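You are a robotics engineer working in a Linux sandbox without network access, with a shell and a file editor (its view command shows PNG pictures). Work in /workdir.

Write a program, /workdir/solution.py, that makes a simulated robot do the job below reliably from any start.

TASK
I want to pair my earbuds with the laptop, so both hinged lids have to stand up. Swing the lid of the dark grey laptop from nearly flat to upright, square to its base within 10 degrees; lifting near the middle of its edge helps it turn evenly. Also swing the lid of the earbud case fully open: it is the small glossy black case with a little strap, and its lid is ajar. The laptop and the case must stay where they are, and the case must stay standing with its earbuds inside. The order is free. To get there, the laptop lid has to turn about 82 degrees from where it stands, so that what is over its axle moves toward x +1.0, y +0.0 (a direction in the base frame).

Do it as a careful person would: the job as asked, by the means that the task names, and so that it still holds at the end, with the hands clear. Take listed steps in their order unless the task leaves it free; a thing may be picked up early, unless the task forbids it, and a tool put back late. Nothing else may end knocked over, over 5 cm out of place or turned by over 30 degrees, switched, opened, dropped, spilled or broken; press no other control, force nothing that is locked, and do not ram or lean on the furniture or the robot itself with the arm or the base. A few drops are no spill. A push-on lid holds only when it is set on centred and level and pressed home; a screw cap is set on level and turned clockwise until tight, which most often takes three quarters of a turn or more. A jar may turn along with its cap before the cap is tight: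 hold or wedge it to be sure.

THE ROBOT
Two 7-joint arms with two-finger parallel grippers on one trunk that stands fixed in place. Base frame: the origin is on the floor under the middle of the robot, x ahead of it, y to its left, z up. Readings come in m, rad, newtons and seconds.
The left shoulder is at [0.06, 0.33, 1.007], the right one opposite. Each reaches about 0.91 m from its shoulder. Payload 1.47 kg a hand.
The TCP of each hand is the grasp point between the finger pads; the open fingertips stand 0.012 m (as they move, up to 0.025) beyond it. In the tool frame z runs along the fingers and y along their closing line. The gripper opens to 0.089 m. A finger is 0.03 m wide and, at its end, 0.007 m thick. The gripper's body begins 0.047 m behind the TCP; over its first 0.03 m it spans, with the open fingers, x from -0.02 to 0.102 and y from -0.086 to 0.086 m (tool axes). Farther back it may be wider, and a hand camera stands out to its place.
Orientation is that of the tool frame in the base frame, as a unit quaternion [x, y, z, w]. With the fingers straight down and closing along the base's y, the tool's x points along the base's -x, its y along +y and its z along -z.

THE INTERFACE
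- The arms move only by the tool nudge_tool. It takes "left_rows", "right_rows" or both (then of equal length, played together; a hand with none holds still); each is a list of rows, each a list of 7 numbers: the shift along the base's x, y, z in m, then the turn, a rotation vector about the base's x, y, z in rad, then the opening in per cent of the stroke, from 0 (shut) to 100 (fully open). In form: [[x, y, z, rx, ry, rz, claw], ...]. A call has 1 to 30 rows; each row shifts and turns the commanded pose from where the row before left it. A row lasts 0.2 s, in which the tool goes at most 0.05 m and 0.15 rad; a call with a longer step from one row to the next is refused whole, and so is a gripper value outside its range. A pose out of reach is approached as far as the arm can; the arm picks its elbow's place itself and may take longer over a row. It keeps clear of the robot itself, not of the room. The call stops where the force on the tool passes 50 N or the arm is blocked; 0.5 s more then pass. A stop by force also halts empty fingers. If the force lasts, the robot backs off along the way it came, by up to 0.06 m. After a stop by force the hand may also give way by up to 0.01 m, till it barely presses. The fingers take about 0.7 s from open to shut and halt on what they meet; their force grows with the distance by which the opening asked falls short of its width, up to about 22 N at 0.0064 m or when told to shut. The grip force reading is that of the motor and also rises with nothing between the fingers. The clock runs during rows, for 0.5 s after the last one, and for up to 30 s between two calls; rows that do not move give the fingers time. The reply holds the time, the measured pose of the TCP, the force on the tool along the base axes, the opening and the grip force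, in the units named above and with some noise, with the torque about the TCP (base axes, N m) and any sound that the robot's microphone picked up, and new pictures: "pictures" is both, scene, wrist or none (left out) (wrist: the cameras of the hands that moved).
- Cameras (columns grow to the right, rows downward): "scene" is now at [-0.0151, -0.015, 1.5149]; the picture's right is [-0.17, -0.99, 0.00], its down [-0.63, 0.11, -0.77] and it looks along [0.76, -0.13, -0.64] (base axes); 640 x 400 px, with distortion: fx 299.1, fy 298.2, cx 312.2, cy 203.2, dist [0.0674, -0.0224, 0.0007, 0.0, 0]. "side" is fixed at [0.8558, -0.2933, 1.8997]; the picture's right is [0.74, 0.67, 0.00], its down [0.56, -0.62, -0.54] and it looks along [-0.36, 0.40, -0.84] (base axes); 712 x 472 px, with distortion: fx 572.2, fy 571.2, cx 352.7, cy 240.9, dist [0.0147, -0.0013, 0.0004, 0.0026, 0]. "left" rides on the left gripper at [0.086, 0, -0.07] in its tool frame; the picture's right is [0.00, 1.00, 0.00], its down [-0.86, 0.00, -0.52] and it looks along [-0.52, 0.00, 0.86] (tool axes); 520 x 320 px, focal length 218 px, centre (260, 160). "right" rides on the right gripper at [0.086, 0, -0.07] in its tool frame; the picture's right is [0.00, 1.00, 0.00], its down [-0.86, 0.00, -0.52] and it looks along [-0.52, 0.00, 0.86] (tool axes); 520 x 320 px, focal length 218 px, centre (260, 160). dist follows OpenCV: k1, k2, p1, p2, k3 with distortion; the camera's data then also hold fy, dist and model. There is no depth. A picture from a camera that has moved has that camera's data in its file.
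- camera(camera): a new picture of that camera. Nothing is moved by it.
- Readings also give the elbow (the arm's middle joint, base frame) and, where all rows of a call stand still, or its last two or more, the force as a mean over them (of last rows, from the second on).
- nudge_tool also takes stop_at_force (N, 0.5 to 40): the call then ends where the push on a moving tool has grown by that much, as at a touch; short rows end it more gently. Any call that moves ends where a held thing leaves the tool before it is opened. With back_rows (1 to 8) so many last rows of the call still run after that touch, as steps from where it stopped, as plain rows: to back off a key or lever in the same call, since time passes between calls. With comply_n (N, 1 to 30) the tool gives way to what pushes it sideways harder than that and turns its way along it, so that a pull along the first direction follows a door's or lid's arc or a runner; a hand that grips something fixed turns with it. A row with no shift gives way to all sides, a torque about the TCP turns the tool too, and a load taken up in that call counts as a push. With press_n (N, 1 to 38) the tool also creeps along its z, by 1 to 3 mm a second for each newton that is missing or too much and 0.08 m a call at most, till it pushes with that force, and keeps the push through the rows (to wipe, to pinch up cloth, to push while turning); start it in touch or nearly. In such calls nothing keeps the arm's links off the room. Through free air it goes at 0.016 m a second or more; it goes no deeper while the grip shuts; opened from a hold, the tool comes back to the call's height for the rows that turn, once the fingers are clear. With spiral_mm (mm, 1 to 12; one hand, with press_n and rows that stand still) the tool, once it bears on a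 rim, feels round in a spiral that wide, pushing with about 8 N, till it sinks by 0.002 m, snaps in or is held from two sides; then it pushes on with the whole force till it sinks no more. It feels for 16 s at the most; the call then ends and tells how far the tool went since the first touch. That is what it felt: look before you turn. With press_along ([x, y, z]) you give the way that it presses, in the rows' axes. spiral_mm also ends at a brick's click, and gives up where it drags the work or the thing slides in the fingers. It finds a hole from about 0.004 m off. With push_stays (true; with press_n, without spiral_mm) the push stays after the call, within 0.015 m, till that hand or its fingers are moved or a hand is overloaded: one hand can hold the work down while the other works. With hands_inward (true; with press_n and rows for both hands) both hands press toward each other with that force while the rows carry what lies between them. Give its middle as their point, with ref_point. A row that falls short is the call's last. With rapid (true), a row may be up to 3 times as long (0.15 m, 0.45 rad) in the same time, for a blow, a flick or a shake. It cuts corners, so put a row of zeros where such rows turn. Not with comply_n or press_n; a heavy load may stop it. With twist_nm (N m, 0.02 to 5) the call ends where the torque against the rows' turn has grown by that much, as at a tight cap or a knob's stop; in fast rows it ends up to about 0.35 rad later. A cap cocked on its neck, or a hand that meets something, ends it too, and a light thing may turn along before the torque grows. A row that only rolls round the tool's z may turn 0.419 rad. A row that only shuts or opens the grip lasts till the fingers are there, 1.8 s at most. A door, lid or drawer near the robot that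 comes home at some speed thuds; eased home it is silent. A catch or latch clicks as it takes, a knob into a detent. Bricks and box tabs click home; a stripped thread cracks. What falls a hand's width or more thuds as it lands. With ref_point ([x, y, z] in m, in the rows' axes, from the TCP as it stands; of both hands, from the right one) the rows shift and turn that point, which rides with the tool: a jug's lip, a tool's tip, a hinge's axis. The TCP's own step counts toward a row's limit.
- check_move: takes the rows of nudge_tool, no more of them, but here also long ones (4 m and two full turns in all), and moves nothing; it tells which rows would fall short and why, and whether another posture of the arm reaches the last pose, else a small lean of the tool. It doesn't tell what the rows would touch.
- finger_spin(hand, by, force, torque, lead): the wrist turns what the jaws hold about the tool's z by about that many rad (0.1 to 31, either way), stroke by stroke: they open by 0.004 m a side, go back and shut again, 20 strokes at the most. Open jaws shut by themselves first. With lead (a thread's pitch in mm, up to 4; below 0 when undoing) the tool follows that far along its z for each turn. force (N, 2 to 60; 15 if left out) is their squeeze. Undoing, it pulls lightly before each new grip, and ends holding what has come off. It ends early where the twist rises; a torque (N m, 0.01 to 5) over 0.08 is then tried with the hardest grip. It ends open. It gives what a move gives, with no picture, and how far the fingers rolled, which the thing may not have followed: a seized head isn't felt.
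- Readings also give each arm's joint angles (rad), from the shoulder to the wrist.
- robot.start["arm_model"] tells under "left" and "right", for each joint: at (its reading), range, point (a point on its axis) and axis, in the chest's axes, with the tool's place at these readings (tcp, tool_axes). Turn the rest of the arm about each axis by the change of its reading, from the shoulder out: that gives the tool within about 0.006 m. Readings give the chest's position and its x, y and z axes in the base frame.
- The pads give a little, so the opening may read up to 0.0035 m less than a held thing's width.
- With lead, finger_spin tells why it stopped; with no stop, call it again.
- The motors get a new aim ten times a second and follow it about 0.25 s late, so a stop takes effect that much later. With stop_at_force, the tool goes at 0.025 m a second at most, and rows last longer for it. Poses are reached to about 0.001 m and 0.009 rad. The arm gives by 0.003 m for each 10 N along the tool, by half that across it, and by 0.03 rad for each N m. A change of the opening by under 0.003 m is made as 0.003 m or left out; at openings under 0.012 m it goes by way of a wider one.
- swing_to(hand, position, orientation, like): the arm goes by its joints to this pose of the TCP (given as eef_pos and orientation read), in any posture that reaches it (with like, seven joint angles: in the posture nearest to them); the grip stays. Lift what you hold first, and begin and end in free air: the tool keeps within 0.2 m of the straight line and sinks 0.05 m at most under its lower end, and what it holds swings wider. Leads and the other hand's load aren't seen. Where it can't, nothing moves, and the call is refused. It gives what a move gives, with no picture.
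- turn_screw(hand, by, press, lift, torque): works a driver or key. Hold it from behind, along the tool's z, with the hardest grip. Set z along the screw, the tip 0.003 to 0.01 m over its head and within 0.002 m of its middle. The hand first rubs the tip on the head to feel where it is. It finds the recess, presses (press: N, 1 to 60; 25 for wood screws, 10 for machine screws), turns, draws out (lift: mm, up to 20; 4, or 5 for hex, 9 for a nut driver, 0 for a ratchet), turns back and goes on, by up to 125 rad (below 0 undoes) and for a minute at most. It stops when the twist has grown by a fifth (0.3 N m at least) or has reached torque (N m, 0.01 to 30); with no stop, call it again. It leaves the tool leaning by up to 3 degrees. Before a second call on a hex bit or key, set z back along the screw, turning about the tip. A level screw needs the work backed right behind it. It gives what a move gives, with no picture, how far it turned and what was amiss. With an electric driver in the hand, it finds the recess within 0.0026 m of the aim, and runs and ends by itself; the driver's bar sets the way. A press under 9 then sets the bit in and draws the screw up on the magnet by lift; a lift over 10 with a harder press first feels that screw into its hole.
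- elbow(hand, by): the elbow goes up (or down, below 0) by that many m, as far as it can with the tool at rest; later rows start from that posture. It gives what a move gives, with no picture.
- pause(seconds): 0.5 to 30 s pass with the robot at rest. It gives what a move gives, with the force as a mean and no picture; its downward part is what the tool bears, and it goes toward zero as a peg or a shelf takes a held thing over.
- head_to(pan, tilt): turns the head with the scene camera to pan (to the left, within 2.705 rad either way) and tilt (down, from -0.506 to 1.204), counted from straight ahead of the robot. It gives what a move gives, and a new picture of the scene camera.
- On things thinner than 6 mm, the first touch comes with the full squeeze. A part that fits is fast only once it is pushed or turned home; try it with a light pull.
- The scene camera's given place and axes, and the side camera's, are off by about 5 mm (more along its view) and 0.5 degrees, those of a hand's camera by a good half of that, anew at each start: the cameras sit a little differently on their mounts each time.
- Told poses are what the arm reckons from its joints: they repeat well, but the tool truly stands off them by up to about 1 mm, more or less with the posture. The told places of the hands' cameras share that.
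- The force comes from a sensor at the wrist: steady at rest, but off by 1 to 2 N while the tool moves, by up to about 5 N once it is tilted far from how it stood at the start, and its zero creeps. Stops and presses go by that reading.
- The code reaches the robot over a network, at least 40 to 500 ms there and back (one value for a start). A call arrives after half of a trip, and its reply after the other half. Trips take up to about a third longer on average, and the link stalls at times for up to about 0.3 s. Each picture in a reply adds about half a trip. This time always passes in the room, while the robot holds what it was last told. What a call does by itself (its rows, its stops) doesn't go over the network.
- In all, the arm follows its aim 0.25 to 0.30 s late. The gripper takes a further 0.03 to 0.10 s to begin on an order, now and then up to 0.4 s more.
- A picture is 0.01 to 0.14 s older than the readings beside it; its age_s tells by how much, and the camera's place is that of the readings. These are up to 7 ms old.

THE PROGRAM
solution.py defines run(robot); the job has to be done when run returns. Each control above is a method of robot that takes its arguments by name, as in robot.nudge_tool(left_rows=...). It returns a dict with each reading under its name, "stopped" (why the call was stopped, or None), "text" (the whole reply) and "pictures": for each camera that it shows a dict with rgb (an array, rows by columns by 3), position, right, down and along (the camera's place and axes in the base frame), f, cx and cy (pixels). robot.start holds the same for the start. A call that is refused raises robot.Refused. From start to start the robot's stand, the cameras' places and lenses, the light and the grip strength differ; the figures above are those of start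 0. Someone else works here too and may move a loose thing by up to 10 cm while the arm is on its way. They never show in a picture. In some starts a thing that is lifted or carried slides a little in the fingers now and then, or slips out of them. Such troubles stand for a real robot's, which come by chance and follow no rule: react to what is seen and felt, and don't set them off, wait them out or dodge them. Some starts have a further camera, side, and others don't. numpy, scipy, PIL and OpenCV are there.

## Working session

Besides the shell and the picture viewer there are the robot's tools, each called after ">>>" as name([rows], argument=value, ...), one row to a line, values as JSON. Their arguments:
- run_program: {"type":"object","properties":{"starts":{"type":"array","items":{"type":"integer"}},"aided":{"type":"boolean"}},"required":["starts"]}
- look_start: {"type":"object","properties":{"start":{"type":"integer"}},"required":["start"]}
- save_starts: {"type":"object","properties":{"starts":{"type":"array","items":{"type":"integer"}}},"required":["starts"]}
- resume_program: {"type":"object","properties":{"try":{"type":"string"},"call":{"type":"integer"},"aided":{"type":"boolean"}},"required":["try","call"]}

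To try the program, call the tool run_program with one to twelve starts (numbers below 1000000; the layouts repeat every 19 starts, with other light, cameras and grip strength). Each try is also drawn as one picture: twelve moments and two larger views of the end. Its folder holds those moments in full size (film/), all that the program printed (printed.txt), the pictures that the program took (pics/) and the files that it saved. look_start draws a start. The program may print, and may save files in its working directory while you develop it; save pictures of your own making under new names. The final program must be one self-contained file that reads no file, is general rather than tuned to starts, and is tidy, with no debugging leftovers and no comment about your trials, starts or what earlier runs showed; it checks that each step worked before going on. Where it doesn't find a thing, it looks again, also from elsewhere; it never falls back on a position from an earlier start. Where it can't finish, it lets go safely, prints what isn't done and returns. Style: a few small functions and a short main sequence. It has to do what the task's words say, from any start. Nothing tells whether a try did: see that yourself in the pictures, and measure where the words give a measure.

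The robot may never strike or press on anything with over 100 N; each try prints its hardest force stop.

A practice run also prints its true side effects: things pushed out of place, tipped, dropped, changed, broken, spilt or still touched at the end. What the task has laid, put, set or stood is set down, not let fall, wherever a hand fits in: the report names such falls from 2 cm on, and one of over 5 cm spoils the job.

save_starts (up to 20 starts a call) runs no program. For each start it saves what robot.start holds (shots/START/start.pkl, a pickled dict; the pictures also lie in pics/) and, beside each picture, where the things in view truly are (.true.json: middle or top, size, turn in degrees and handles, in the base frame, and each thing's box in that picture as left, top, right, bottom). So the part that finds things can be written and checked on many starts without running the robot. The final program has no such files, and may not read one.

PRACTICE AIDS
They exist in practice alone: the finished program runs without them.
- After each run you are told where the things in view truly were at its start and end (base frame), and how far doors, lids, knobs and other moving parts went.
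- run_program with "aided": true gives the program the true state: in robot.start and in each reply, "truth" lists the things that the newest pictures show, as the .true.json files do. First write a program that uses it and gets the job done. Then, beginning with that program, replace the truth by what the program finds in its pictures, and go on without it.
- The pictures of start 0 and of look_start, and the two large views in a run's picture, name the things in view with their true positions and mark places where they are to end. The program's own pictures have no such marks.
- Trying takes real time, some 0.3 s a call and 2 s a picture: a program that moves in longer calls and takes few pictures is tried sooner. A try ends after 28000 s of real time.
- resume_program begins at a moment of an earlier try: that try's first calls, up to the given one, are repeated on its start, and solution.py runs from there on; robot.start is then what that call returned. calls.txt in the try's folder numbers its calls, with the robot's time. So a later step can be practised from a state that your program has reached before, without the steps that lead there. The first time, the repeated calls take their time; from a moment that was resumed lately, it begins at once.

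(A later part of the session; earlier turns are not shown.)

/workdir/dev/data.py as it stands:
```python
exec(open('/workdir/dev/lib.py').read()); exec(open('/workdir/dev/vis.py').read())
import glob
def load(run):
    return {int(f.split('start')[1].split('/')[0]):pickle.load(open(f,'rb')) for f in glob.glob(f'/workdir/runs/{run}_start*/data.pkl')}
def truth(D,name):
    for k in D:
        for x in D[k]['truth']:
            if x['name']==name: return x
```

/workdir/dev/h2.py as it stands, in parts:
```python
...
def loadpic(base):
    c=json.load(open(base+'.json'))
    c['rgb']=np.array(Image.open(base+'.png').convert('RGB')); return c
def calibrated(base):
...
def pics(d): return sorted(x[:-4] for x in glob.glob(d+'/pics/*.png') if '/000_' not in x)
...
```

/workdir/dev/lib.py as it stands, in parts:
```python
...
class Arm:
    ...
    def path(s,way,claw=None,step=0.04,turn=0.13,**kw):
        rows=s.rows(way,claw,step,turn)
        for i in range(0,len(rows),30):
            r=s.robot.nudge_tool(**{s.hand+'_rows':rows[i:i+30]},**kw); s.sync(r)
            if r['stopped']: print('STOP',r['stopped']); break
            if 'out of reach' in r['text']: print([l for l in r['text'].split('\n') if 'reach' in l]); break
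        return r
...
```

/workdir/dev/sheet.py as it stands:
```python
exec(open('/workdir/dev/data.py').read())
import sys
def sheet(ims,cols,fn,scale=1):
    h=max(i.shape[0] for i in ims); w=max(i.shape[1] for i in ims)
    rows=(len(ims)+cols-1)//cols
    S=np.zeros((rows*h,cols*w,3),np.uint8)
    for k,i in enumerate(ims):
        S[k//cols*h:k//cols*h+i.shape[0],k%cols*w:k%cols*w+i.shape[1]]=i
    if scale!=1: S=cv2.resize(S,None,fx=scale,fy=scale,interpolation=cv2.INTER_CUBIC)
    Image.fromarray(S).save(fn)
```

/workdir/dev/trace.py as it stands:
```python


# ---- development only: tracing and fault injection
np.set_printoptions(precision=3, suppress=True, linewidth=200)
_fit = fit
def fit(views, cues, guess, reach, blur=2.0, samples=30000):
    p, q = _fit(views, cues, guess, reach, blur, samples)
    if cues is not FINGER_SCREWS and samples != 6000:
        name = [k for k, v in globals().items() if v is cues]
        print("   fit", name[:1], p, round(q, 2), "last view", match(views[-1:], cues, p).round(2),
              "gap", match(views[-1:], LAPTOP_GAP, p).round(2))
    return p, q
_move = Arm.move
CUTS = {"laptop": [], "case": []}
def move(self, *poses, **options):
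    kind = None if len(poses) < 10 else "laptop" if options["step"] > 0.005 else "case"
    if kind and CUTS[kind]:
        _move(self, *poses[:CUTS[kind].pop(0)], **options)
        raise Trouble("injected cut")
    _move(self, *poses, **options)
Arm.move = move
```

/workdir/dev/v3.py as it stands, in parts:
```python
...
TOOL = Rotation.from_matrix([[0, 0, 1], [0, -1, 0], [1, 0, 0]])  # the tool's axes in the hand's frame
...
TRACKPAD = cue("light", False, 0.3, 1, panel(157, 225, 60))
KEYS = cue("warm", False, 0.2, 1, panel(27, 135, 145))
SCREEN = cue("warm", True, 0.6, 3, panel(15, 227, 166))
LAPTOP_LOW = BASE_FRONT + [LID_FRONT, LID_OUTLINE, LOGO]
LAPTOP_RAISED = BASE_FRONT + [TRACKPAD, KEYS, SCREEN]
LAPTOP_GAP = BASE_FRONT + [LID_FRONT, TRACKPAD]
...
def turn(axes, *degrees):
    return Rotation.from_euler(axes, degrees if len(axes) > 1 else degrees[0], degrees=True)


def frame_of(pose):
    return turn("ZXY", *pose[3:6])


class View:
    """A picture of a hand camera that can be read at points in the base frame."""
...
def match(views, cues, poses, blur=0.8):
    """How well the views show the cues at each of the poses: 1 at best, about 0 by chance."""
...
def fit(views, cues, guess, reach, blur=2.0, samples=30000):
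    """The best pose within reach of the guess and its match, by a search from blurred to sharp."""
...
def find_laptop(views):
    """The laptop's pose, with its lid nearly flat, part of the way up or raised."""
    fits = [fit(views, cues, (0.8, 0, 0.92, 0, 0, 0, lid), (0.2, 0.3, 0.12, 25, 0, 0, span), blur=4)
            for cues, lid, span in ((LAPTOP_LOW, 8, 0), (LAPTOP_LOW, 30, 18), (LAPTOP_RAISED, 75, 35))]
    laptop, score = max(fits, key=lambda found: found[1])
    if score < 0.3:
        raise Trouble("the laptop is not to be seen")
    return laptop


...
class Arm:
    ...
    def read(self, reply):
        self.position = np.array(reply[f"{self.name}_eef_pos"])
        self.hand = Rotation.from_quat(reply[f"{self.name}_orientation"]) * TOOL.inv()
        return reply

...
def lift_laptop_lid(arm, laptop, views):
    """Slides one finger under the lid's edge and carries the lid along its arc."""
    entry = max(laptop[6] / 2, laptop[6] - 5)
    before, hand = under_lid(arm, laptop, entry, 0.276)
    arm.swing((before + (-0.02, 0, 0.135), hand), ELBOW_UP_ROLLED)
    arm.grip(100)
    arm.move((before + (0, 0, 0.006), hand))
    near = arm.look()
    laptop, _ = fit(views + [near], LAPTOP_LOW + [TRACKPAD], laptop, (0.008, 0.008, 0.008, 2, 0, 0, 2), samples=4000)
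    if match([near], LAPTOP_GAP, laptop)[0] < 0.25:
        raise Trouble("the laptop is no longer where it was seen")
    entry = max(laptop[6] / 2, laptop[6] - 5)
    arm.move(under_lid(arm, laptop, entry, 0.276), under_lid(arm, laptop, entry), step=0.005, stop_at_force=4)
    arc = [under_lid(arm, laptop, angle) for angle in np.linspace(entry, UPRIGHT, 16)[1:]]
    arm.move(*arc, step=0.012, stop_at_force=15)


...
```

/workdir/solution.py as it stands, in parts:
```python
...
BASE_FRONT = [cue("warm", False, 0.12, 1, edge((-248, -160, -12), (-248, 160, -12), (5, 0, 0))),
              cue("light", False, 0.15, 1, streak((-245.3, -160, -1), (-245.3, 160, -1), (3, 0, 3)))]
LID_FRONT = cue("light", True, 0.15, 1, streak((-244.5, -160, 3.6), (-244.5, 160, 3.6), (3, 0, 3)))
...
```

View /workdir/dev/h1.png

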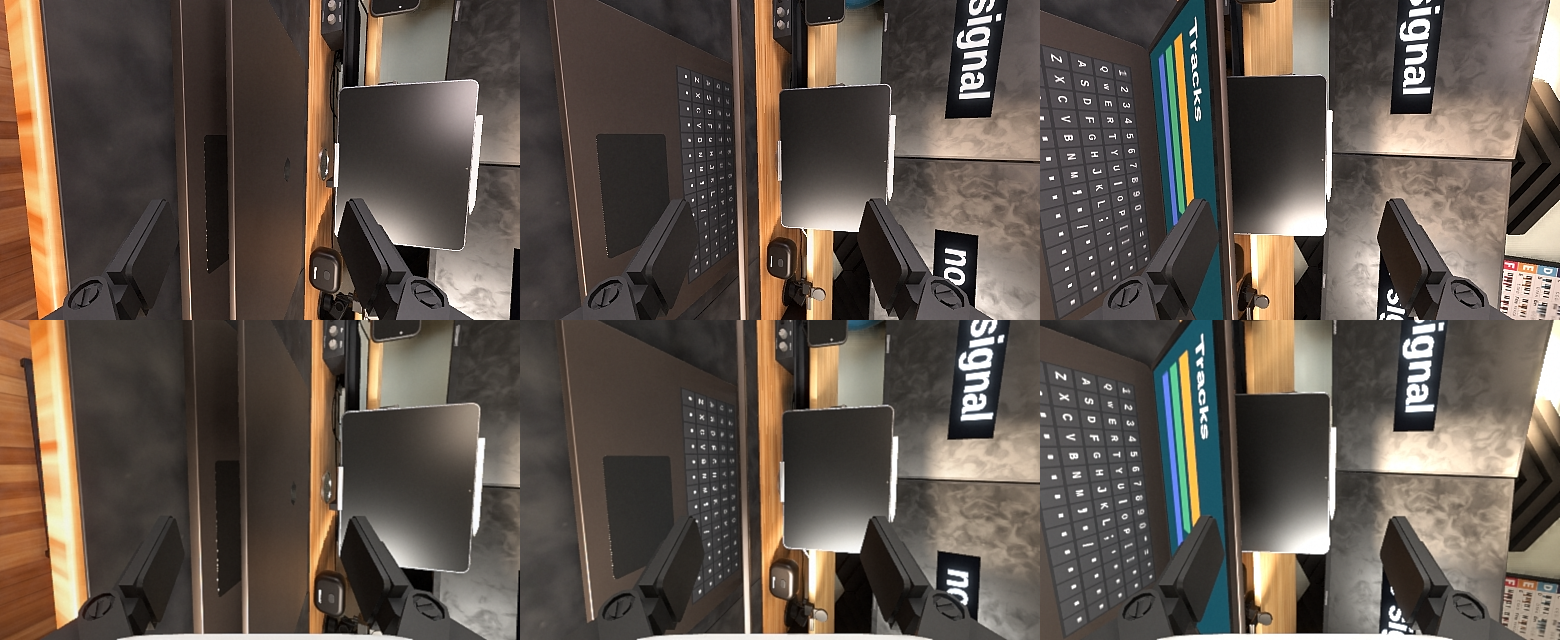

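```bash
cd /workdir && cat > dev/h4.py <<'EOF'
exec(open('/workdir/dev/h2.py').read().split("if __name__")[0])
import cv2
np.set_printoptions(precision=3,suppress=True,linewidth=200)
out={}
for d in sorted(glob.glob('runs/015_start*')+glob.glob('runs/014_start*')):
    f=pics(d); r=[calibrated(x) for x in f[:2]]; views=[x[0] for x in r]
    lap,q=S.fit(views,S.LAPTOP_LOW,(0.8,0,0.92,0,0,0,8),(0.2,0.3,0.12,25,0,0,0),blur=4)
    print(d[5:],[round(float(x[1]),2) for x in r],lap[:4],round(q,2),[np.array([S.match([v],[c],lap)[0] for c in S.LAPTOP_LOW]).round(2) for v in views],flush=True)
    for v in views: v.blurred={}
    out[d]=(views,lap)
pickle.dump(out,open('dev/h4.pkl','wb'))
views,lap=out['runs/015_start1']
ims=[]
for v in views:
    im=cv2.resize(np.uint8(v.rgb),None,fx=2,fy=2,interpolation=cv2.INTER_CUBIC)
    for c in S.LAPTOP_LOW:
        R=S.frame_of(lap)*S.turn('y',lap[6]*c.on_lid)
        for pts,col in zip(c.pairs,((255,255,0),(0,255,255))):
            L=(lap[:3]+R.apply(pts)-v.origin)@v.axes.T; uv=v.centre+v.focal*L[:,:2]/L[:,2:]
            for u in uv: cv2.circle(im,tuple(np.int32((u+0.5)*2)),1,col,-1)
    ims.append(im[:400,150:950])
Image.fromarray(np.hstack(ims)).save('dev/h4.png')
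EOF
python dev/h4.py
```

```text
014_start20 [0.71, 0.82] [ 0.751 -0.099  0.944 -0.122] 0.64 [array([0.7 , 0.98, 0.85, 0.39, 0.75]), array([0.61, 0.35, 0.57, 0.64, 0.78])]
014_start21 [0.72, 0.79] [ 0.804 -0.101  0.945 -0.295] 0.67 [array([0.67, 0.88, 0.98, 0.33, 0.73]), array([0.7 , 0.71, 0.63, 0.67, 0.79])]
014_start22 [0.64, 0.76] [ 0.85  -0.046  0.946 -0.182] 0.48 [array([0.88, 0.5 , 0.94, 0.48, 0.62]), array([ 0.58, -0.05, -0.21,  0.49,  0.61])]
014_start23 [0.74, 0.84] [ 0.753 -0.102  0.948 -0.132] 0.65 [array([0.58, 0.93, 0.97, 0.34, 0.84]), array([0.54, 0.45, 0.58, 0.68, 0.83])]
014_start24 [0.74, 0.81] [ 0.801 -0.097  0.947 -0.018] 0.66 [array([0.84, 0.92, 0.71, 0.37, 0.59]), array([0.73, 0.53, 0.78, 0.66, 0.74])]
014_start25 [0.64, 0.83] [ 0.852 -0.051  0.944  0.129] 0.7 [array([0.9 , 0.91, 0.55, 0.42, 0.73]), array([0.86, 0.69, 0.91, 0.64, 0.69])]
014_start26 [0.78, 0.75] [ 0.754 -0.102  0.945 -0.357] 0.67 [array([0.66, 0.93, 0.94, 0.37, 0.86]), array([0.56, 0.53, 0.62, 0.71, 0.81])]
014_start27 [0.69, 0.87] [ 0.802 -0.099  0.948 -0.226] 0.66 [array([0.76, 0.91, 0.61, 0.35, 0.61]), array([0.83, 0.56, 0.85, 0.67, 0.81])]
014_start28 [0.6, 0.8] [ 0.75  -0.098  0.947 -0.168] 0.64 [array([0.8 , 0.84, 0.91, 0.41, 0.68]), array([0.59, 0.49, 0.43, 0.68, 0.79])]
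014_start29 [0.75, 0.7] [ 0.803 -0.099  0.947  0.042] 0.68 [array([0.58, 0.97, 0.98, 0.34, 0.78]), array([0.73, 0.67, 0.68, 0.68, 0.74])]
014_start30 [0.51, 0.75] [ 0.75  -0.101  0.944 -0.223] 0.6 [array([0.57, 0.62, 0.81, 0.33, 0.53]), array([0.57, 0.62, 0.74, 0.68, 0.77])]
014_start31 [0.66, 0.81] [ 0.804 -0.097  0.947 -0.258] 0.6 [array([0.73, 0.67, 0.39, 0.42, 0.71]), array([0.67, 0.44, 0.72, 0.67, 0.71])]
015_start0 [0.64, 0.8] [ 0.851 -0.051  0.947 -0.265] 0.75 [array([0.85, 0.93, 0.91, 0.5 , 0.73]), array([0.8 , 0.83, 0.92, 0.65, 0.8 ])]
015_start1 [0.75, 0.79] [ 0.749 -0.099  0.942 -1.005] 0.49 [array([0.58, 0.87, 0.95, 0.47, 0.72]), array([ 0.39, -0.08, -0.3 ,  0.59,  0.59])]
015_start2 [0.76, 0.83] [ 0.799 -0.103  0.948  0.052] 0.66 [array([0.47, 0.93, 0.97, 0.41, 0.41]), array([0.81, 0.78, 0.6 , 0.67, 0.8 ])]
```

View /workdir/dev/h4.png

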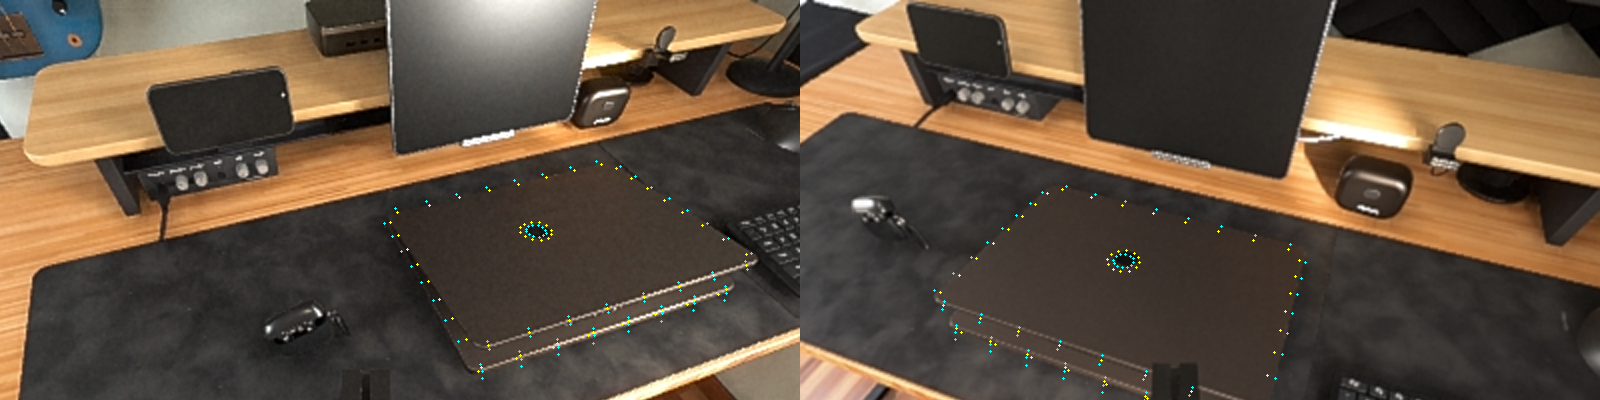

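```bash
cd /workdir && cat > dev/h5.py <<'EOF'
exec(open('/workdir/dev/h2.py').read().split("if __name__")[0])
np.set_printoptions(precision=3,suppress=True,linewidth=200)
def handof(v):
    s,c=np.sin(np.radians(31.2)),np.cos(np.radians(31.2))
    cam=np.array([[0,1,0],[-c,0,-s],[-s,0,c]])
    return S.Rotation.from_matrix(np.linalg.solve(cam,v.axes).T)*S.TOOL.inv()
for d in sorted(glob.glob('runs/015_start*')):
    f=pics(d)
    for k in (3,6,9):
        r=[calibrated(x) for x in f[k:k+2]]; views=[x[0] for x in r]
        near=S.View(loadpic(f[k+2])); near.origin-=handof(near).apply(r[1][2])
        lap=S.find_laptop(views)
        cues=S.LAPTOP_RAISED if lap[6]>45 else S.LAPTOP_LOW+[S.TRACKPAD]
        lap2,q=S.fit(views+[near],cues,lap,(0.008,0.008,0.008,2,0,0,2),samples=4000)
        print(d[5:],lap2,round(q,2),'keys,screen,front',np.array([S.match([near],[c],lap2)[0] for c in (S.KEYS,S.SCREEN,S.LID_FRONT)]),
          'shifted',np.array([S.match([near],[S.KEYS,S.SCREEN],lap2+np.r_[dx,dy,0,0,0,0,0])[0] for dx,dy in((0,0),(.03,0),(-.03,0),(0,.04),(0,-.04))]),flush=True)
EOF
python dev/h5.py
```

```text
015_start0 [ 0.849 -0.053  0.953 -0.16   0.     0.    32.359] 0.46 keys,screen,front [ 0.193 -0.014  0.61 ] shifted [ 0.038  0.009  0.029 -0.003 -0.013]
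015_start0 [ 0.851 -0.05   0.946 -0.001  0.     0.    60.259] 0.5 keys,screen,front [ 0.436  0.386 -0.147] shifted [ 0.399 -0.039  0.073  0.18   0.174]
015_start0 [ 0.852 -0.05   0.946 -0.018  0.     0.    60.199] 0.5 keys,screen,front [ 0.448  0.374 -0.113] shifted [ 0.393 -0.034  0.061  0.182  0.177]
015_start1 [ 0.751 -0.102  0.946 -0.348  0.     0.    33.033] 0.43 keys,screen,front [0.503 0.002 0.599] shifted [0.127 0.059 0.048 0.031 0.048]
015_start1 [ 0.751 -0.1    0.943 -0.367  0.     0.    60.586] 0.44 keys,screen,front [ 0.491  0.393 -0.055] shifted [ 0.418 -0.066  0.008  0.204  0.213]
015_start1 [ 0.752 -0.099  0.944 -0.237  0.     0.    60.511] 0.44 keys,screen,front [ 0.497  0.384 -0.028] shifted [ 0.412 -0.041 -0.01   0.197  0.204]
015_start2 [ 0.799 -0.102  0.946 -0.152  0.     0.    33.189] 0.46 keys,screen,front [0.546 0.014 0.622] shifted [0.147 0.077 0.057 0.047 0.071]
015_start2 [ 0.8   -0.101  0.944 -0.184  0.     0.    60.058] 0.5 keys,screen,front [0.517 0.418 0.034] shifted [ 0.443 -0.022  0.099  0.209  0.198]
015_start2 [ 0.8   -0.101  0.944 -0.026  0.     0.    60.007] 0.46 keys,screen,front [0.509 0.403 0.035] shifted [ 0.43  -0.031  0.101  0.211  0.202]
```

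```bash
cd /workdir && cp dev/v3.py solution.py && python - <<'EOF'
s=open('solution.py').read()
def rep(a,b):
    global s
    assert s.count(a)==1,(a,s.count(a))
    s=s.replace(a,b)
rep('''    laptop, _ = fit(views + [near], LAPTOP_LOW + [TRACKPAD], laptop, (0.008, 0.008, 0.008, 2, 0, 0, 2), samples=4000)
    if match([near], LAPTOP_GAP, laptop)[0] < 0.25:
''','''    cues, near_cues = (LAPTOP_LOW + [TRACKPAD], LAPTOP_GAP) if laptop[6] < 50 else (LAPTOP_RAISED, [KEYS, SCREEN])
    laptop, _ = fit(views + [near], cues, laptop, (0.008, 0.008, 0.008, 2, 0, 0, 2), samples=4000)
    if match([near], near_cues, laptop)[0] < 0.25:
''')
rep("    if score < 0.3:\n","    if score < 0.35:\n")
open('solution.py','w').write(s); open('dev/v3.py','w').write(s)
EOF
cat dev/v3.py dev/trace.py > solution.py
echo 'CUTS = {"laptop": [3, 6, 10], "case": [1, 9, 3]}' >> solution.py; python -c "import solution"
```

```text
(no output)
```

>>> run_program(starts=[0,1])

```text
start 0: the program ran to its end; ended at 349 s after 153 calls; force stops 0; side effects: none; picture: runs/016_start0/film.png
truly, at the start (base frame, m): laptop lid middle [0.732, -0.05, 0.965], turned to 8.3 degrees (shut 0.0, open 125.0); earbud case lid middle [0.706, 0.289, 0.99], turned to 29.9 degrees (shut 0.0, open 95.0)
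truly, at the end (base frame, m): laptop lid middle [0.795, -0.05, 1.053], turned to 61.0 degrees (shut 0.0, open 125.0); earbud case lid middle [0.726, 0.287, 0.986], turned to 95.0 degrees (shut 0.0, open 95.0); left earbud middle [0.701, 0.293, 0.963], turned -87.0 degrees; right earbud middle [0.701, 0.271, 0.969], turned -88.0 degrees; earbud case middle [0.7, 0.27, 0.948], turned -91.0 degrees; left control key middle [0.58, -0.303, 0.948], slid to -0.0 (shut 0.0, open 0.002); function key middle [0.58, -0.327, 0.948], slid to -0.0 (shut 0.0, open 0.002); left alt key middle [0.58, -0.351, 0.948], slid to -0.0 (shut 0.0, open 0.002); left shift key middle [0.6, -0.311, 0.949], slid to -0.0 (shut 0.0, open 0.002); z key middle [0.6, -0.342, 0.949], slid to -0.0 (shut 0.0, open 0.002); x key middle [0.6, -0.361, 0.949], slid to -0.0 (shut 0.0, open 0.002); caps lock key middle [0.621, -0.307, 0.95], slid to -0.0 (shut 0.0, open 0.002); a key middle [0.621, -0.333, 0.95], slid to -0.0 (shut 0.0, open 0.002); c key middle [0.6, -0.379, 0.949], slid to -0.0 (shut 0.0, open 0.002); s key middle [0.621, -0.351, 0.95], slid to -0.0 (shut 0.0, open 0.002); v key middle [0.6, -0.398, 0.949], slid to -0.0 (shut 0.0, open 0.002)
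truly, parts that move: laptop lid turns from 0 (shut) to 125 (open) degrees: 8.3 at the start, 8.3 to 61.1 on the way, 61 at the end; earbud case lid turns from 0 (shut) to 95 (open) degrees: 29.9 at the start, 29.7 to 95 on the way, 95 at the end; left control key slides from 0 (shut) to 2 (open) mm: -0 at the start, -0 to -0 on the way, -0 at the end; function key slides from 0 (shut) to 2 (open) mm: -0 at the start, -0 to -0 on the way, -0 at the end; left alt key slides from 0 (shut) to 2 (open) mm: -0 at the start, -0 to -0 on the way, -0 at the end; left shift key slides from 0 (shut) to 2 (open) mm: -0 at the start, -0 to -0 on the way, -0 at the end; z key slides from 0 (shut) to 2 (open) mm: -0 at the start, -0 to -0 on the way, -0 at the end; caps lock key slides from 0 (shut) to 2 (open) mm: -0 at the start, -0 to -0 on the way, -0 at the end
5 last view [0.55] gap [-0.05]
   fit ['CASE_AJAR'] [  0.711   0.282   0.973  -1.254 -17.773   0.     32.472] 0.75 last view [0.88] gap [0.]
The earbud case's lid: injected cut.
   fit ['LAPTOP_LOW'] [ 0.851 -0.048  0.948 -0.136  0.     0.     8.   ] 0.48 last view [0.49] gap [0.5]
   fit ['LAPTOP_LOW'] [ 0.857 -0.048  0.936 -0.33   0.     0.    12.   ] 0.49 last view [0.47] gap [0.56]
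   fit ['LAPTOP_RAISED'] [ 0.851 -0.051  0.947 -0.123  0.     0.    61.039] 0.69 last view [0.68] gap [0.57]
   fit ['CASE_AJAR'] [  0.711   0.282   0.974  -1.844 -18.522   0.     36.421] 0.69 last view [0.77] gap [-0.02]
   fit ['CASE_RAISED'] [  0.712   0.282   0.973  -2.128 -17.865   0.     59.427] 0.61 last view [0.67] gap [-0.01]
   fit ['CASE_AJAR'] [  0.711   0.282   0.974  -1.758 -18.812   0.     35.78 ] 0.77 last view [0.87] gap [0.]
The earbud case's lid: injected cut.
   fit ['LAPTOP_LOW'] [ 0.863 -0.057  0.929 -0.213  0.     0.     8.   ] 0.43 last view [0.44] gap [0.47]
   fit ['LAPTOP_LOW'] [ 0.859 -0.059  0.935 -0.115  0.     0.    15.528] 0.43 last view [0.41] gap [0.46]
   fit ['LAPTOP_RAISED'] [ 0.852 -0.052  0.946 -0.017  0.     0.    61.306] 0.65 last view [0.65] gap [0.54]
   fit ['CASE_AJAR'] [  0.712   0.282   0.972  -2.514 -18.247   0.     31.326] 0.71 last view [0.68] gap [0.01]
   fit ['CASE_RAISED'] [  0.712   0.282   0.973  -2.04  -18.313   0.     68.531] 0.81 last view [0.76] gap [0.01]
   fit ['CASE_RAISED'] [  0.712   0.282   0.973  -1.658 -18.341   0.     68.752] 0.85 last view [0.88] gap [0.]
The earbud case's lid: injected cut.
   fit ['LAPTOP_LOW'] [ 0.86  -0.053  0.931 -0.171  0.     0.     8.   ] 0.44 last view [0.44] gap [0.46]
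   fit ['LAPTOP_LOW'] [ 0.86  -0.05   0.931 -0.137  0.     0.    12.067] 0.46 last view [0.45] gap [0.51]
   fit ['LAPTOP_RAISED'] [ 0.852 -0.051  0.945 -0.096  0.     0.    61.031] 0.66 last view [0.67] gap [0.62]
   fit ['CASE_AJAR'] [  0.712   0.282   0.972  -1.619 -17.691   0.     31.672] 0.71 last view [0.69] gap [0.01]
   fit ['CASE_RAISED'] [  0.712   0.282   0.973  -1.361 -17.636   0.     68.558] 0.81 last view [0.75] gap [0.02]
   fit ['CASE_RAISED'] [  0.712   0.282   0.974  -0.975 -17.535   0.     68.82 ] 0.84 last view [0.87] gap [0.]
   fit ['CASE_AJAR'] [  0.712   0.282   0.973  -2.836 -18.729   0.     32.749] 0.69 last view [0.66] gap [-0.03]
   fit ['CASE_RAISED'] [  0.712   0.282   0.973  -1.187 -17.425   0.     94.28 ] 0.86 last view [0.84] gap [-0.01]
The earbud case's lid stands at 94 degrees.

start 1: the program ran to its end; ended at 274 s after 114 calls; force stops 0; side effects: none; picture: runs/016_start1/film.png
truly, at the start (base frame, m): laptop lid middle [0.632, -0.1, 0.965], turned to 8.3 degrees (shut 0.0, open 125.0); earbud case lid middle [0.606, 0.239, 0.99], turned to 29.9 degrees (shut 0.0, open 95.0)
truly, at the end (base frame, m): laptop lid middle [0.668, -0.1, 1.034], turned to 45.3 degrees (shut 0.0, open 125.0); earbud case lid middle [0.619, 0.239, 0.99], turned to 69.0 degrees (shut 0.0, open 95.0); right earbud middle [0.601, 0.221, 0.969], turned -88.0 degrees; left earbud middle [0.601, 0.243, 0.963], turned -87.0 degrees; earbud case middle [0.6, 0.22, 0.948], turned -91.0 degrees; left control key middle [0.48, -0.353, 0.948], slid to -0.0 (shut 0.0, open 0.002); phone middle [0.85, 0.243, 1.072], turned -90.0 degrees; phone side key middle [0.858, 0.218, 1.109], slid to -0.0 (shut 0.0, open 0.001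); left shift key middle [0.5, -0.361, 0.949], slid to -0.0 (shut 0.0, open 0.002); function key middle [0.48, -0.377, 0.948], slid to -0.0 (shut 0.0, open 0.002); caps lock key middle [0.521, -0.357, 0.95], slid to -0.0 (shut 0.0, open 0.002); tab key middle [0.542, -0.354, 0.952], slid to -0.0 (shut 0.0, open 0.002); z key middle [0.5, -0.392, 0.949], slid to -0.0 (shut 0.0, open 0.002); left alt key middle [0.48, -0.401, 0.948], slid to -0.0 (shut 0.0, open 0.002); a key middle [0.521, -0.383, 0.95], slid to -0.0 (shut 0.0, open 0.002); q key middle [0.542, -0.377, 0.952], slid to -0.0 (shut 0.0, open 0.002)
truly, parts that move: laptop lid turns from 0 (shut) to 125 (open) degrees: 8.3 at the start, 8.3 to 45.4 on the way, 45.3 at the end; earbud case lid turns from 0 (shut) to 95 (open) degrees: 29.9 at the start, 29.7 to 69 on the way, 69 at the end; left control key slides from 0 (shut) to 2 (open) mm: -0 at the start, -0 to -0 on the way, -0 at the end; function key slides from 0 (shut) to 2 (open) mm: -0 at the start, -0 to -0 on the way, -0 at the end; left shift key slides from 0 (shut) to 2 (open) mm: -0 at the start, -0 to -0 on the way, -0 at the end; caps lock key slides from 0 (shut) to 2 (open) mm: -0 at the start, -0 to -0 on the way, -0 at the end; left alt key slides from 0 (shut) to 2 (open) mm: -0 at the start, -0 to -0 on the way, -0 at the end; z key slides from 0 (shut) to 2 (open) mm: -0 at the start, -0 to -0 on the way, -0 at the end
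op is no longer where it was seen.
Not done: the laptop's lid is not open.
   fit ['LAPTOP_LOW'] [ 0.759 -0.105  0.924 -0.645  0.     0.     8.   ] 0.35 last view [0.3] gap [0.16]
   fit ['LAPTOP_LOW'] [ 0.983  0.202  1.015 -1.023  0.     0.    36.812] 0.35 last view [0.35] gap [0.41]
   fit ['LAPTOP_RAISED'] [ 0.752 -0.101  0.942 -0.4    0.     0.    49.259] 0.31 last view [0.28] gap [0.39]
   fit ['CASE_AJAR'] [  0.673   0.618   1.05   40.    -18.4     0.     33.443] 0.16 last view [0.06] gap [-0.02]
   fit ['CASE_RAISED'] [  0.696   0.608   1.053 -14.334 -13.193   0.     91.084] 0.14 last view [0.17] gap [-0.01]
The earbud case's lid: it found no way there; nothing moved.
   fit ['LAPTOP_LOW'] [ 0.751 -0.093  0.949 -0.921  0.     0.     8.   ] 0.36 last view [0.29] gap [0.22]
   fit ['LAPTOP_LOW'] [ 0.751 -0.104  0.95  -0.294  0.     0.    44.641] 0.44 last view [0.44] gap [0.52]
   fit ['LAPTOP_RAISED'] [  0.753  -0.103   0.943  -0.476   0.      0.    103.913] 0.3 last view [0.24] gap [0.28]
   fit ['CASE_AJAR'] [  0.612   0.231   0.974  -3.104 -18.971   0.     28.537] 0.69 last view [0.68] gap [-0.06]
   fit ['CASE_RAISED'] [  0.612   0.231   0.974  -3.373 -19.097   0.     56.736] 0.63 last view [0.62] gap [-0.06]
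   fit ['CASE_AJAR'] [  0.612   0.231   0.974  -3.738 -19.586   0.     27.205] 0.76 last view [0.84] gap [0.]
The earbud case's lid: injected cut.
   fit ['LAPTOP_LOW'] [0.966 0.197 1.03  0.632 0.    0.    8.   ] 0.33 last view [0.32] gap [0.39]
   fit ['LAPTOP_LOW'] [ 0.978  0.211  1.021  0.331  0.     0.    21.297] 0.32 last view [0.34] gap [0.41]
   fit ['LAPTOP_RAISED'] [ 0.957 -0.176  1.04   0.665  0.     0.    88.775] 0.21 last view [0.25] gap [0.42]
The earbud case's lid: the laptop is not to be seen.
   fit ['LAPTOP_LOW'] [ 0.96  -0.123  0.946 -0.525  0.     0.     8.   ] 0.36 last view [0.38] gap [0.41]
   fit ['LAPTOP_LOW'] [ 0.75  -0.099  0.949 -0.332  0.     0.    44.489] 0.45 last view [0.43] gap [0.49]
   fit ['LAPTOP_RAISED'] [  0.752  -0.099   0.94   -0.49    0.      0.    105.965] 0.31 last view [0.27] gap [0.28]
   fit ['CASE_AJAR'] [  0.612   0.231   0.976  -1.418 -17.532   0.     40.   ] 0.76 last view [0.76] gap [0.]
   fit ['CASE_RAISED'] [  0.612   0.231   0.974  -2.193 -17.345   0.     58.658] 0.72 last view [0.77] gap [-0.01]
   fit ['CASE_AJAR'] [  0.612   0.231   0.975   0.129 -15.046   0.     40.792] 0.82 last view [0.88] gap [0.02]
The earbud case's lid: injected cut.
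Not done: the earbud case's lid is not open.
```

```bash
cd /workdir && cp dev/v3.py solution.py && for s in 0 1; do head -22 runs/016_start$s/printed.txt | cut -c1-130; echo; done
cat > dev/h1.py <<'EOF'
exec(open('/workdir/dev/sheet.py').read())
import glob
ims=[]
for s in (0,1):
    f=sorted(x for x in glob.glob(f'runs/016_start{s}/pics/*.png') if '/000_' not in x)
    ims+=[np.array(Image.open(f[i]).convert('RGB')) for i in (6,7,8)]
sheet(ims,3,'dev/h1.png',1)
EOF
python dev/h1.py
```

```text
   fit ['LAPTOP_LOW'] [ 0.852 -0.051  0.945 -0.274  0.     0.     8.   ] 0.76 last view [0.78] gap [0.68]
   fit ['LAPTOP_LOW'] [ 0.857 -0.053  0.936 -0.155  0.     0.    12.   ] 0.54 last view [0.55] gap [0.48]
   fit ['LAPTOP_RAISED'] [ 0.862 -0.052  0.93  -0.256  0.     0.    92.974] 0.31 last view [0.29] gap [0.48]
   fit [] [ 0.852 -0.052  0.944 -0.215  0.     0.     8.438] 0.61 last view [0.45] gap [0.56]
The laptop's lid: injected cut.
   fit ['LAPTOP_LOW'] [ 0.852 -0.051  0.945 -0.257  0.     0.     8.   ] 0.45 last view [0.44] gap [0.61]
   fit ['LAPTOP_LOW'] [ 0.852 -0.052  0.945 -0.217  0.     0.    22.735] 0.76 last view [0.78] gap [0.86]
   fit ['LAPTOP_RAISED'] [ 0.855 -0.053  0.94  -0.194  0.     0.    85.293] 0.41 last view [0.39] gap [0.61]
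   fit [] [ 0.851 -0.053  0.947 -0.134  0.     0.    22.719] 0.66 last view [0.41] gap [0.61]
The laptop's lid: injected cut.
   fit ['LAPTOP_LOW'] [ 0.865 -0.056  0.925 -0.187  0.     0.     8.   ] 0.44 last view [0.43] gap [0.43]
   fit ['LAPTOP_LOW'] [ 0.862 -0.064  0.93  -0.377  0.     0.    25.422] 0.43 last view [0.42] gap [0.48]
   fit ['LAPTOP_RAISED'] [ 0.852 -0.052  0.945 -0.316  0.     0.    46.91 ] 0.49 last view [0.5] gap [0.6]
   fit [] [ 0.849 -0.049  0.953 -0.429  0.     0.    48.041] 0.25 last view [0.16] gap [0.16]
The laptop's lid: the laptop is no longer where it was seen.
   fit ['LAPTOP_LOW'] [ 0.86  -0.053  0.931 -0.076  0.     0.     8.   ] 0.43 last view [0.42] gap [0.4]
   fit ['LAPTOP_LOW'] [ 0.86  -0.048  0.93  -0.122  0.     0.    12.   ] 0.44 last view [0.42] gap [0.44]
   fit ['LAPTOP_RAISED'] [ 0.853 -0.052  0.943 -0.174  0.     0.    46.939] 0.42 last view [0.44] gap [0.59]
   fit [] [ 0.859 -0.05   0.934 -0.338  0.     0.    10.348] 0.33 last view [0.21] gap [0.3]
The laptop's lid: injected cut.
Not done: the laptop's lid is not open.
   fit ['LAPTOP_LOW'] [ 0.855 -0.048  0.941 -0.319  0.     0.     8.   ] 0.47 last view [0.45] gap [0.56]

   fit ['LAPTOP_LOW'] [ 0.748 -0.098  0.943 -0.911  0.     0.     8.   ] 0.46 last view [0.22] gap [-0.09]
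   fit ['LAPTOP_LOW'] [ 0.751 -0.101  0.934 -1.011  0.     0.    12.   ] 0.36 last view [0.25] gap [-0.05]
   fit ['LAPTOP_RAISED'] [ 0.999  0.248  0.999  0.456  0.     0.    72.047] 0.24 last view [0.24] gap [0.41]
   fit [] [ 0.754 -0.098  0.941  0.01   0.     0.     8.68 ] 0.37 last view [0.45] gap [0.61]
The laptop's lid: injected cut.
   fit ['LAPTOP_LOW'] [ 0.752 -0.098  0.943 -0.276  0.     0.     8.   ] 0.38 last view [0.31] gap [0.3]
   fit ['LAPTOP_LOW'] [ 0.751 -0.101  0.946 -0.417  0.     0.    21.619] 0.68 last view [0.66] gap [0.47]
   fit ['LAPTOP_RAISED'] [ 0.989 -0.07   1.021 -0.336  0.     0.    41.615] 0.26 last view [0.29] gap [0.38]
   fit [] [ 0.75  -0.101  0.945 -0.32   0.     0.    21.792] 0.56 last view [0.42] gap [0.61]
The laptop's lid: injected cut.
   fit ['LAPTOP_LOW'] [0.973 0.2   1.027 0.164 0.    0.    8.   ] 0.34 last view [0.33] gap [0.42]
   fit ['LAPTOP_LOW'] [ 0.982  0.211  1.019  0.279  0.     0.    21.336] 0.33 last view [0.34] gap [0.41]
   fit ['LAPTOP_RAISED'] [ 0.969 -0.05   1.029 -1.088  0.     0.    56.811] 0.23 last view [0.24] gap [0.37]
The laptop's lid: the laptop is not to be seen.
   fit ['LAPTOP_LOW'] [ 0.751 -0.101  0.949 -0.563  0.     0.     8.   ] 0.35 last view [0.35] gap [0.3]
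   fit ['LAPTOP_LOW'] [ 0.75  -0.097  0.951 -0.532  0.     0.    44.358] 0.45 last view [0.42] gap [0.43]
   fit ['LAPTOP_RAISED'] [  0.752  -0.099   0.941  -0.427   0.      0.    106.522] 0.32 last view [0.26] gap [0.27]
   fit [] [ 0.751 -0.098  0.951 -0.527  0.     0.    44.228] 0.31 last view [0.13] gap [0.22]
The laptop's lid: the laptop is no longer where it was seen.
Not done: the laptop's lid is not open.
   fit ['LAPTOP_LOW'] [ 0.759 -0.105  0.924 -0.645  0.     0.     8.   ] 0.35 last view [0.3] gap [0.16]
   fit ['LAPTOP_LOW'] [ 0.983  0.202  1.015 -1.023  0.     0.    36.812] 0.35 last view [0.35] gap [0.41]
```

View /workdir/dev/h1.png

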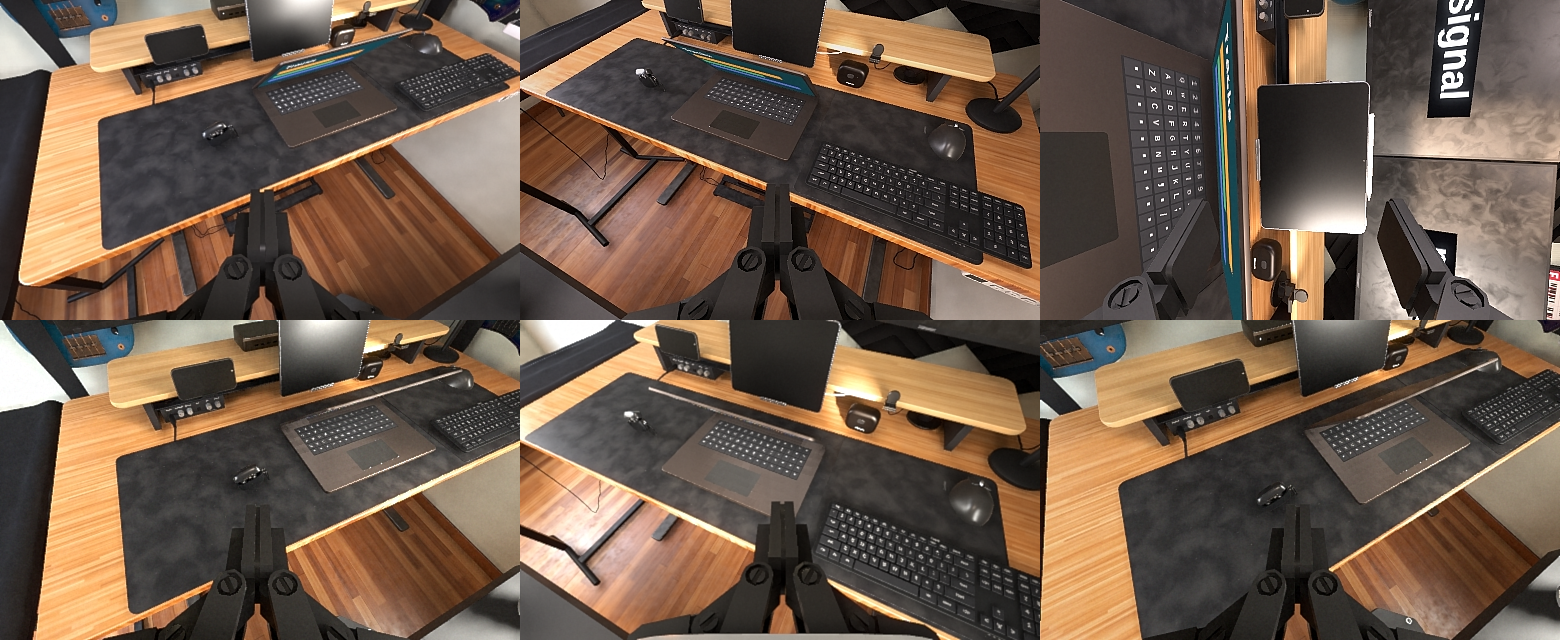

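```bash
cd /workdir && cat > dev/h6.py <<'EOF'
exec(open('/workdir/dev/h2.py').read().split("if __name__")[0])
def handof(v):
    s,c=np.sin(np.radians(31.2)),np.cos(np.radians(31.2))
    cam=np.array([[0,1,0],[-c,0,-s],[-s,0,c]])
    return S.Rotation.from_matrix(np.linalg.solve(cam,v.axes).T)*S.TOOL.inv()
out=[]
for d in sorted(glob.glob('runs/01[456]_start*')):
    f=pics(d); P=[json.load(open(x+'.json')) for x in f]
    for i in range(len(f)-1):
        if f[i].endswith('left') and f[i+1].endswith('right') and min(P[i]['position'][2],P[i+1]['position'][2])>1.33:
            r=[calibrated(x) for x in f[i:i+2]]; views=[x[0] for x in r]; near=None
            if i+2<len(f) and f[i+2].endswith('right'):
                near=S.View(loadpic(f[i+2])); near.origin-=handof(near).apply(r[1][2])
            for v in views+[near]:
                if v is not None: v.blurred={}; v.rgb=np.uint8(v.rgb)
            out.append((d[5:],f[i][-8:-5],views,near))
pickle.dump(out,open('dev/h6.pkl','wb')); print(len(out))
EOF
python dev/h6.py
cat > dev/h7.py <<'EOF'
import sys,pickle
sys.path.insert(0,'/workdir')
import numpy as np, cv2
from solution import *
from multiprocessing import Pool
cv2.setNumThreads(1)
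D=pickle.load(open('dev/h6.pkl','rb'))
HALF=BASE_FRONT+[TRACKPAD,KEYS,LID_FRONT._replace(weight=3)]
def job(i):
    d,k,views,near=D[i]
    for v in views: v.rgb=np.float32(v.rgb)
    r=[fit(views,c,(0.8,0,0.92,0,0,0,l),(0.2,0.3,0.12,25,0,0,s),blur=4) for c,l,s in((LAPTOP_LOW,8,0),(LAPTOP_LOW,24,12),(HALF,43,12),(LAPTOP_RAISED,80,30))]
    for v in views: v.blurred={}
    return r
if __name__=='__main__':
    R=Pool(2).map(job,range(len(D)))
    pickle.dump(R,open('dev/h7.pkl','wb'))
    for (d,k,_,_),r in zip(D,R):
        b=int(np.argmax([q for p,q in r])); o=sorted(q for p,q in r)
        print(d[:3],d[9:],k,' '.join('%s%d:%.2f'%('*'*(j==b),p[6],q) for j,(p,q) in enumerate(r)),'m%.2f'%(o[-1]-o[-2]),'%.3f'%r[b][0][0])
EOF
OMP_NUM_THREADS=1 timeout 550 python dev/h7.py
```

```text
70
014 20 008 *8:0.64 12:0.48 40:0.46 99:0.26 m0.16 0.751
014 20 029 8:0.39 21:0.41 31:0.48 *89:0.67 m0.19 0.751
014 20 036 8:0.40 12:0.41 31:0.49 *89:0.67 m0.18 0.751
014 21 008 *8:0.67 12:0.48 35:0.49 51:0.26 m0.18 0.804
014 21 029 8:0.44 12:0.42 31:0.51 *89:0.63 m0.11 0.804
014 21 036 8:0.44 28:0.44 31:0.51 *89:0.63 m0.12 0.805
014 22 008 8:0.48 12:0.37 *31:0.54 76:0.24 m0.05 0.654
014 22 030 8:0.33 12:0.33 *31:0.54 87:0.48 m0.06 0.654
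014 22 037 8:0.34 12:0.32 *31:0.51 87:0.48 m0.04 0.667
014 23 008 *8:0.65 12:0.46 39:0.49 92:0.26 m0.16 0.753
014 23 030 8:0.40 12:0.40 36:0.48 *88:0.64 m0.16 0.753
014 23 038 8:0.41 21:0.42 36:0.48 *88:0.64 m0.17 0.753
014 24 008 *8:0.66 12:0.49 35:0.48 98:0.24 m0.17 0.801
014 24 029 8:0.44 27:0.44 33:0.50 *88:0.61 m0.11 0.801
014 24 036 8:0.44 14:0.43 33:0.50 *88:0.61 m0.11 0.801
014 25 008 *8:0.70 12:0.52 31:0.49 74:0.26 m0.18 0.852
014 25 030 8:0.48 12:0.47 31:0.50 *87:0.63 m0.13 0.852
014 25 037 8:0.48 12:0.48 31:0.56 *87:0.63 m0.07 0.852
014 26 008 *8:0.67 12:0.51 39:0.49 51:0.26 m0.16 0.754
014 26 029 8:0.39 12:0.42 39:0.50 *90:0.66 m0.16 0.754
014 26 036 8:0.40 12:0.42 39:0.50 *90:0.66 m0.16 0.754
014 27 008 *8:0.66 12:0.49 34:0.49 109:0.29 m0.18 0.802
014 27 029 8:0.44 14:0.45 33:0.55 *89:0.67 m0.12 0.802
014 27 036 8:0.44 14:0.45 33:0.54 *89:0.66 m0.12 0.802
014 28 008 *8:0.64 12:0.48 39:0.48 76:0.26 m0.17 0.750
014 28 029 8:0.40 12:0.39 31:0.50 *87:0.65 m0.15 0.750
014 28 036 8:0.41 31:0.42 31:0.50 *88:0.65 m0.15 0.750
014 29 008 *8:0.68 12:0.48 35:0.51 110:0.25 m0.17 0.803
014 29 030 8:0.43 14:0.43 33:0.55 *90:0.66 m0.11 0.802
014 29 038 8:0.43 21:0.43 40:0.56 *89:0.66 m0.10 0.803
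014 30 008 *8:0.60 12:0.44 40:0.50 92:0.26 m0.11 0.750
014 30 029 8:0.40 16:0.39 40:0.49 *88:0.66 m0.17 0.750
014 30 036 8:0.39 16:0.39 32:0.49 *88:0.65 m0.17 0.750
014 31 008 *8:0.60 12:0.45 35:0.47 90:0.24 m0.13 0.804
014 31 030 8:0.40 12:0.39 33:0.44 *88:0.57 m0.13 0.805
014 31 038 8:0.39 14:0.39 33:0.44 *89:0.58 m0.13 0.805
015 0 008 *8:0.75 12:0.53 32:0.53 101:0.31 m0.22 0.851
015 0 028 8:0.45 32:0.58 *32:0.69 85:0.31 m0.11 0.852
015 0 048 8:0.44 15:0.43 31:0.53 *60:0.64 m0.11 0.851
015 0 064 8:0.42 18:0.44 31:0.55 *60:0.65 m0.10 0.852
015 0 080 8:0.48 12:0.46 31:0.54 *60:0.69 m0.15 0.851
015 0 105 8:0.48 29:0.50 37:0.57 *60:0.67 m0.10 0.851
015 1 008 *8:0.49 12:0.38 39:0.43 71:0.24 m0.06 0.749
015 1 029 8:0.34 *32:0.55 32:0.55 57:0.24 m0.01 0.751
015 1 049 8:0.35 12:0.38 32:0.47 *60:0.55 m0.08 0.751
015 1 065 8:0.40 16:0.41 54:0.51 *60:0.54 m0.03 0.752
015 1 080 8:0.39 13:0.42 32:0.53 *60:0.63 m0.10 0.751
015 1 106 8:0.41 13:0.42 50:0.56 *59:0.59 m0.02 0.752
015 2 008 *8:0.66 12:0.50 35:0.49 109:0.28 m0.16 0.799
015 2 028 8:0.34 33:0.53 *33:0.63 99:0.29 m0.09 0.804
015 2 048 8:0.37 30:0.44 35:0.50 *60:0.63 m0.13 0.800
015 2 064 8:0.37 26:0.39 31:0.47 *60:0.57 m0.10 0.800
015 2 079 8:0.39 29:0.43 34:0.52 *60:0.67 m0.15 0.800
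015 2 105 8:0.41 14:0.40 31:0.55 *59:0.63 m0.09 0.800
016 0 008 *8:0.75 12:0.54 31:0.53 96:0.18 m0.22 0.851
016 0 027 8:0.45 *22:0.76 42:0.56 84:0.40 m0.19 0.851
016 0 047 8:0.44 12:0.42 *46:0.64 50:0.43 m0.20 0.854
016 0 063 8:0.43 12:0.43 *37:0.52 50:0.37 m0.09 0.677
016 0 082 8:0.47 12:0.46 31:0.58 *61:0.69 m0.11 0.851
016 0 107 8:0.48 12:0.48 37:0.55 *60:0.68 m0.13 0.851
016 0 131 8:0.43 15:0.43 31:0.52 *61:0.65 m0.13 0.851
016 0 155 8:0.44 12:0.46 45:0.55 *60:0.66 m0.11 0.852
016 1 008 *8:0.48 12:0.38 39:0.43 105:0.21 m0.06 0.749
016 1 029 8:0.39 *21:0.71 31:0.43 68:0.25 m0.28 0.751
016 1 049 8:0.34 21:0.34 *32:0.46 56:0.24 m0.12 0.600
016 1 057 8:0.36 25:0.37 *44:0.67 106:0.32 m0.30 0.751
016 1 073 8:0.37 18:0.36 *44:0.64 50:0.31 m0.28 0.750
016 1 091 8:0.37 12:0.36 *45:0.69 84:0.29 m0.32 0.753
016 1 116 8:0.34 21:0.33 *31:0.43 54:0.22 m0.09 0.600
016 1 123 8:0.37 25:0.38 *44:0.65 106:0.32 m0.27 0.751
```

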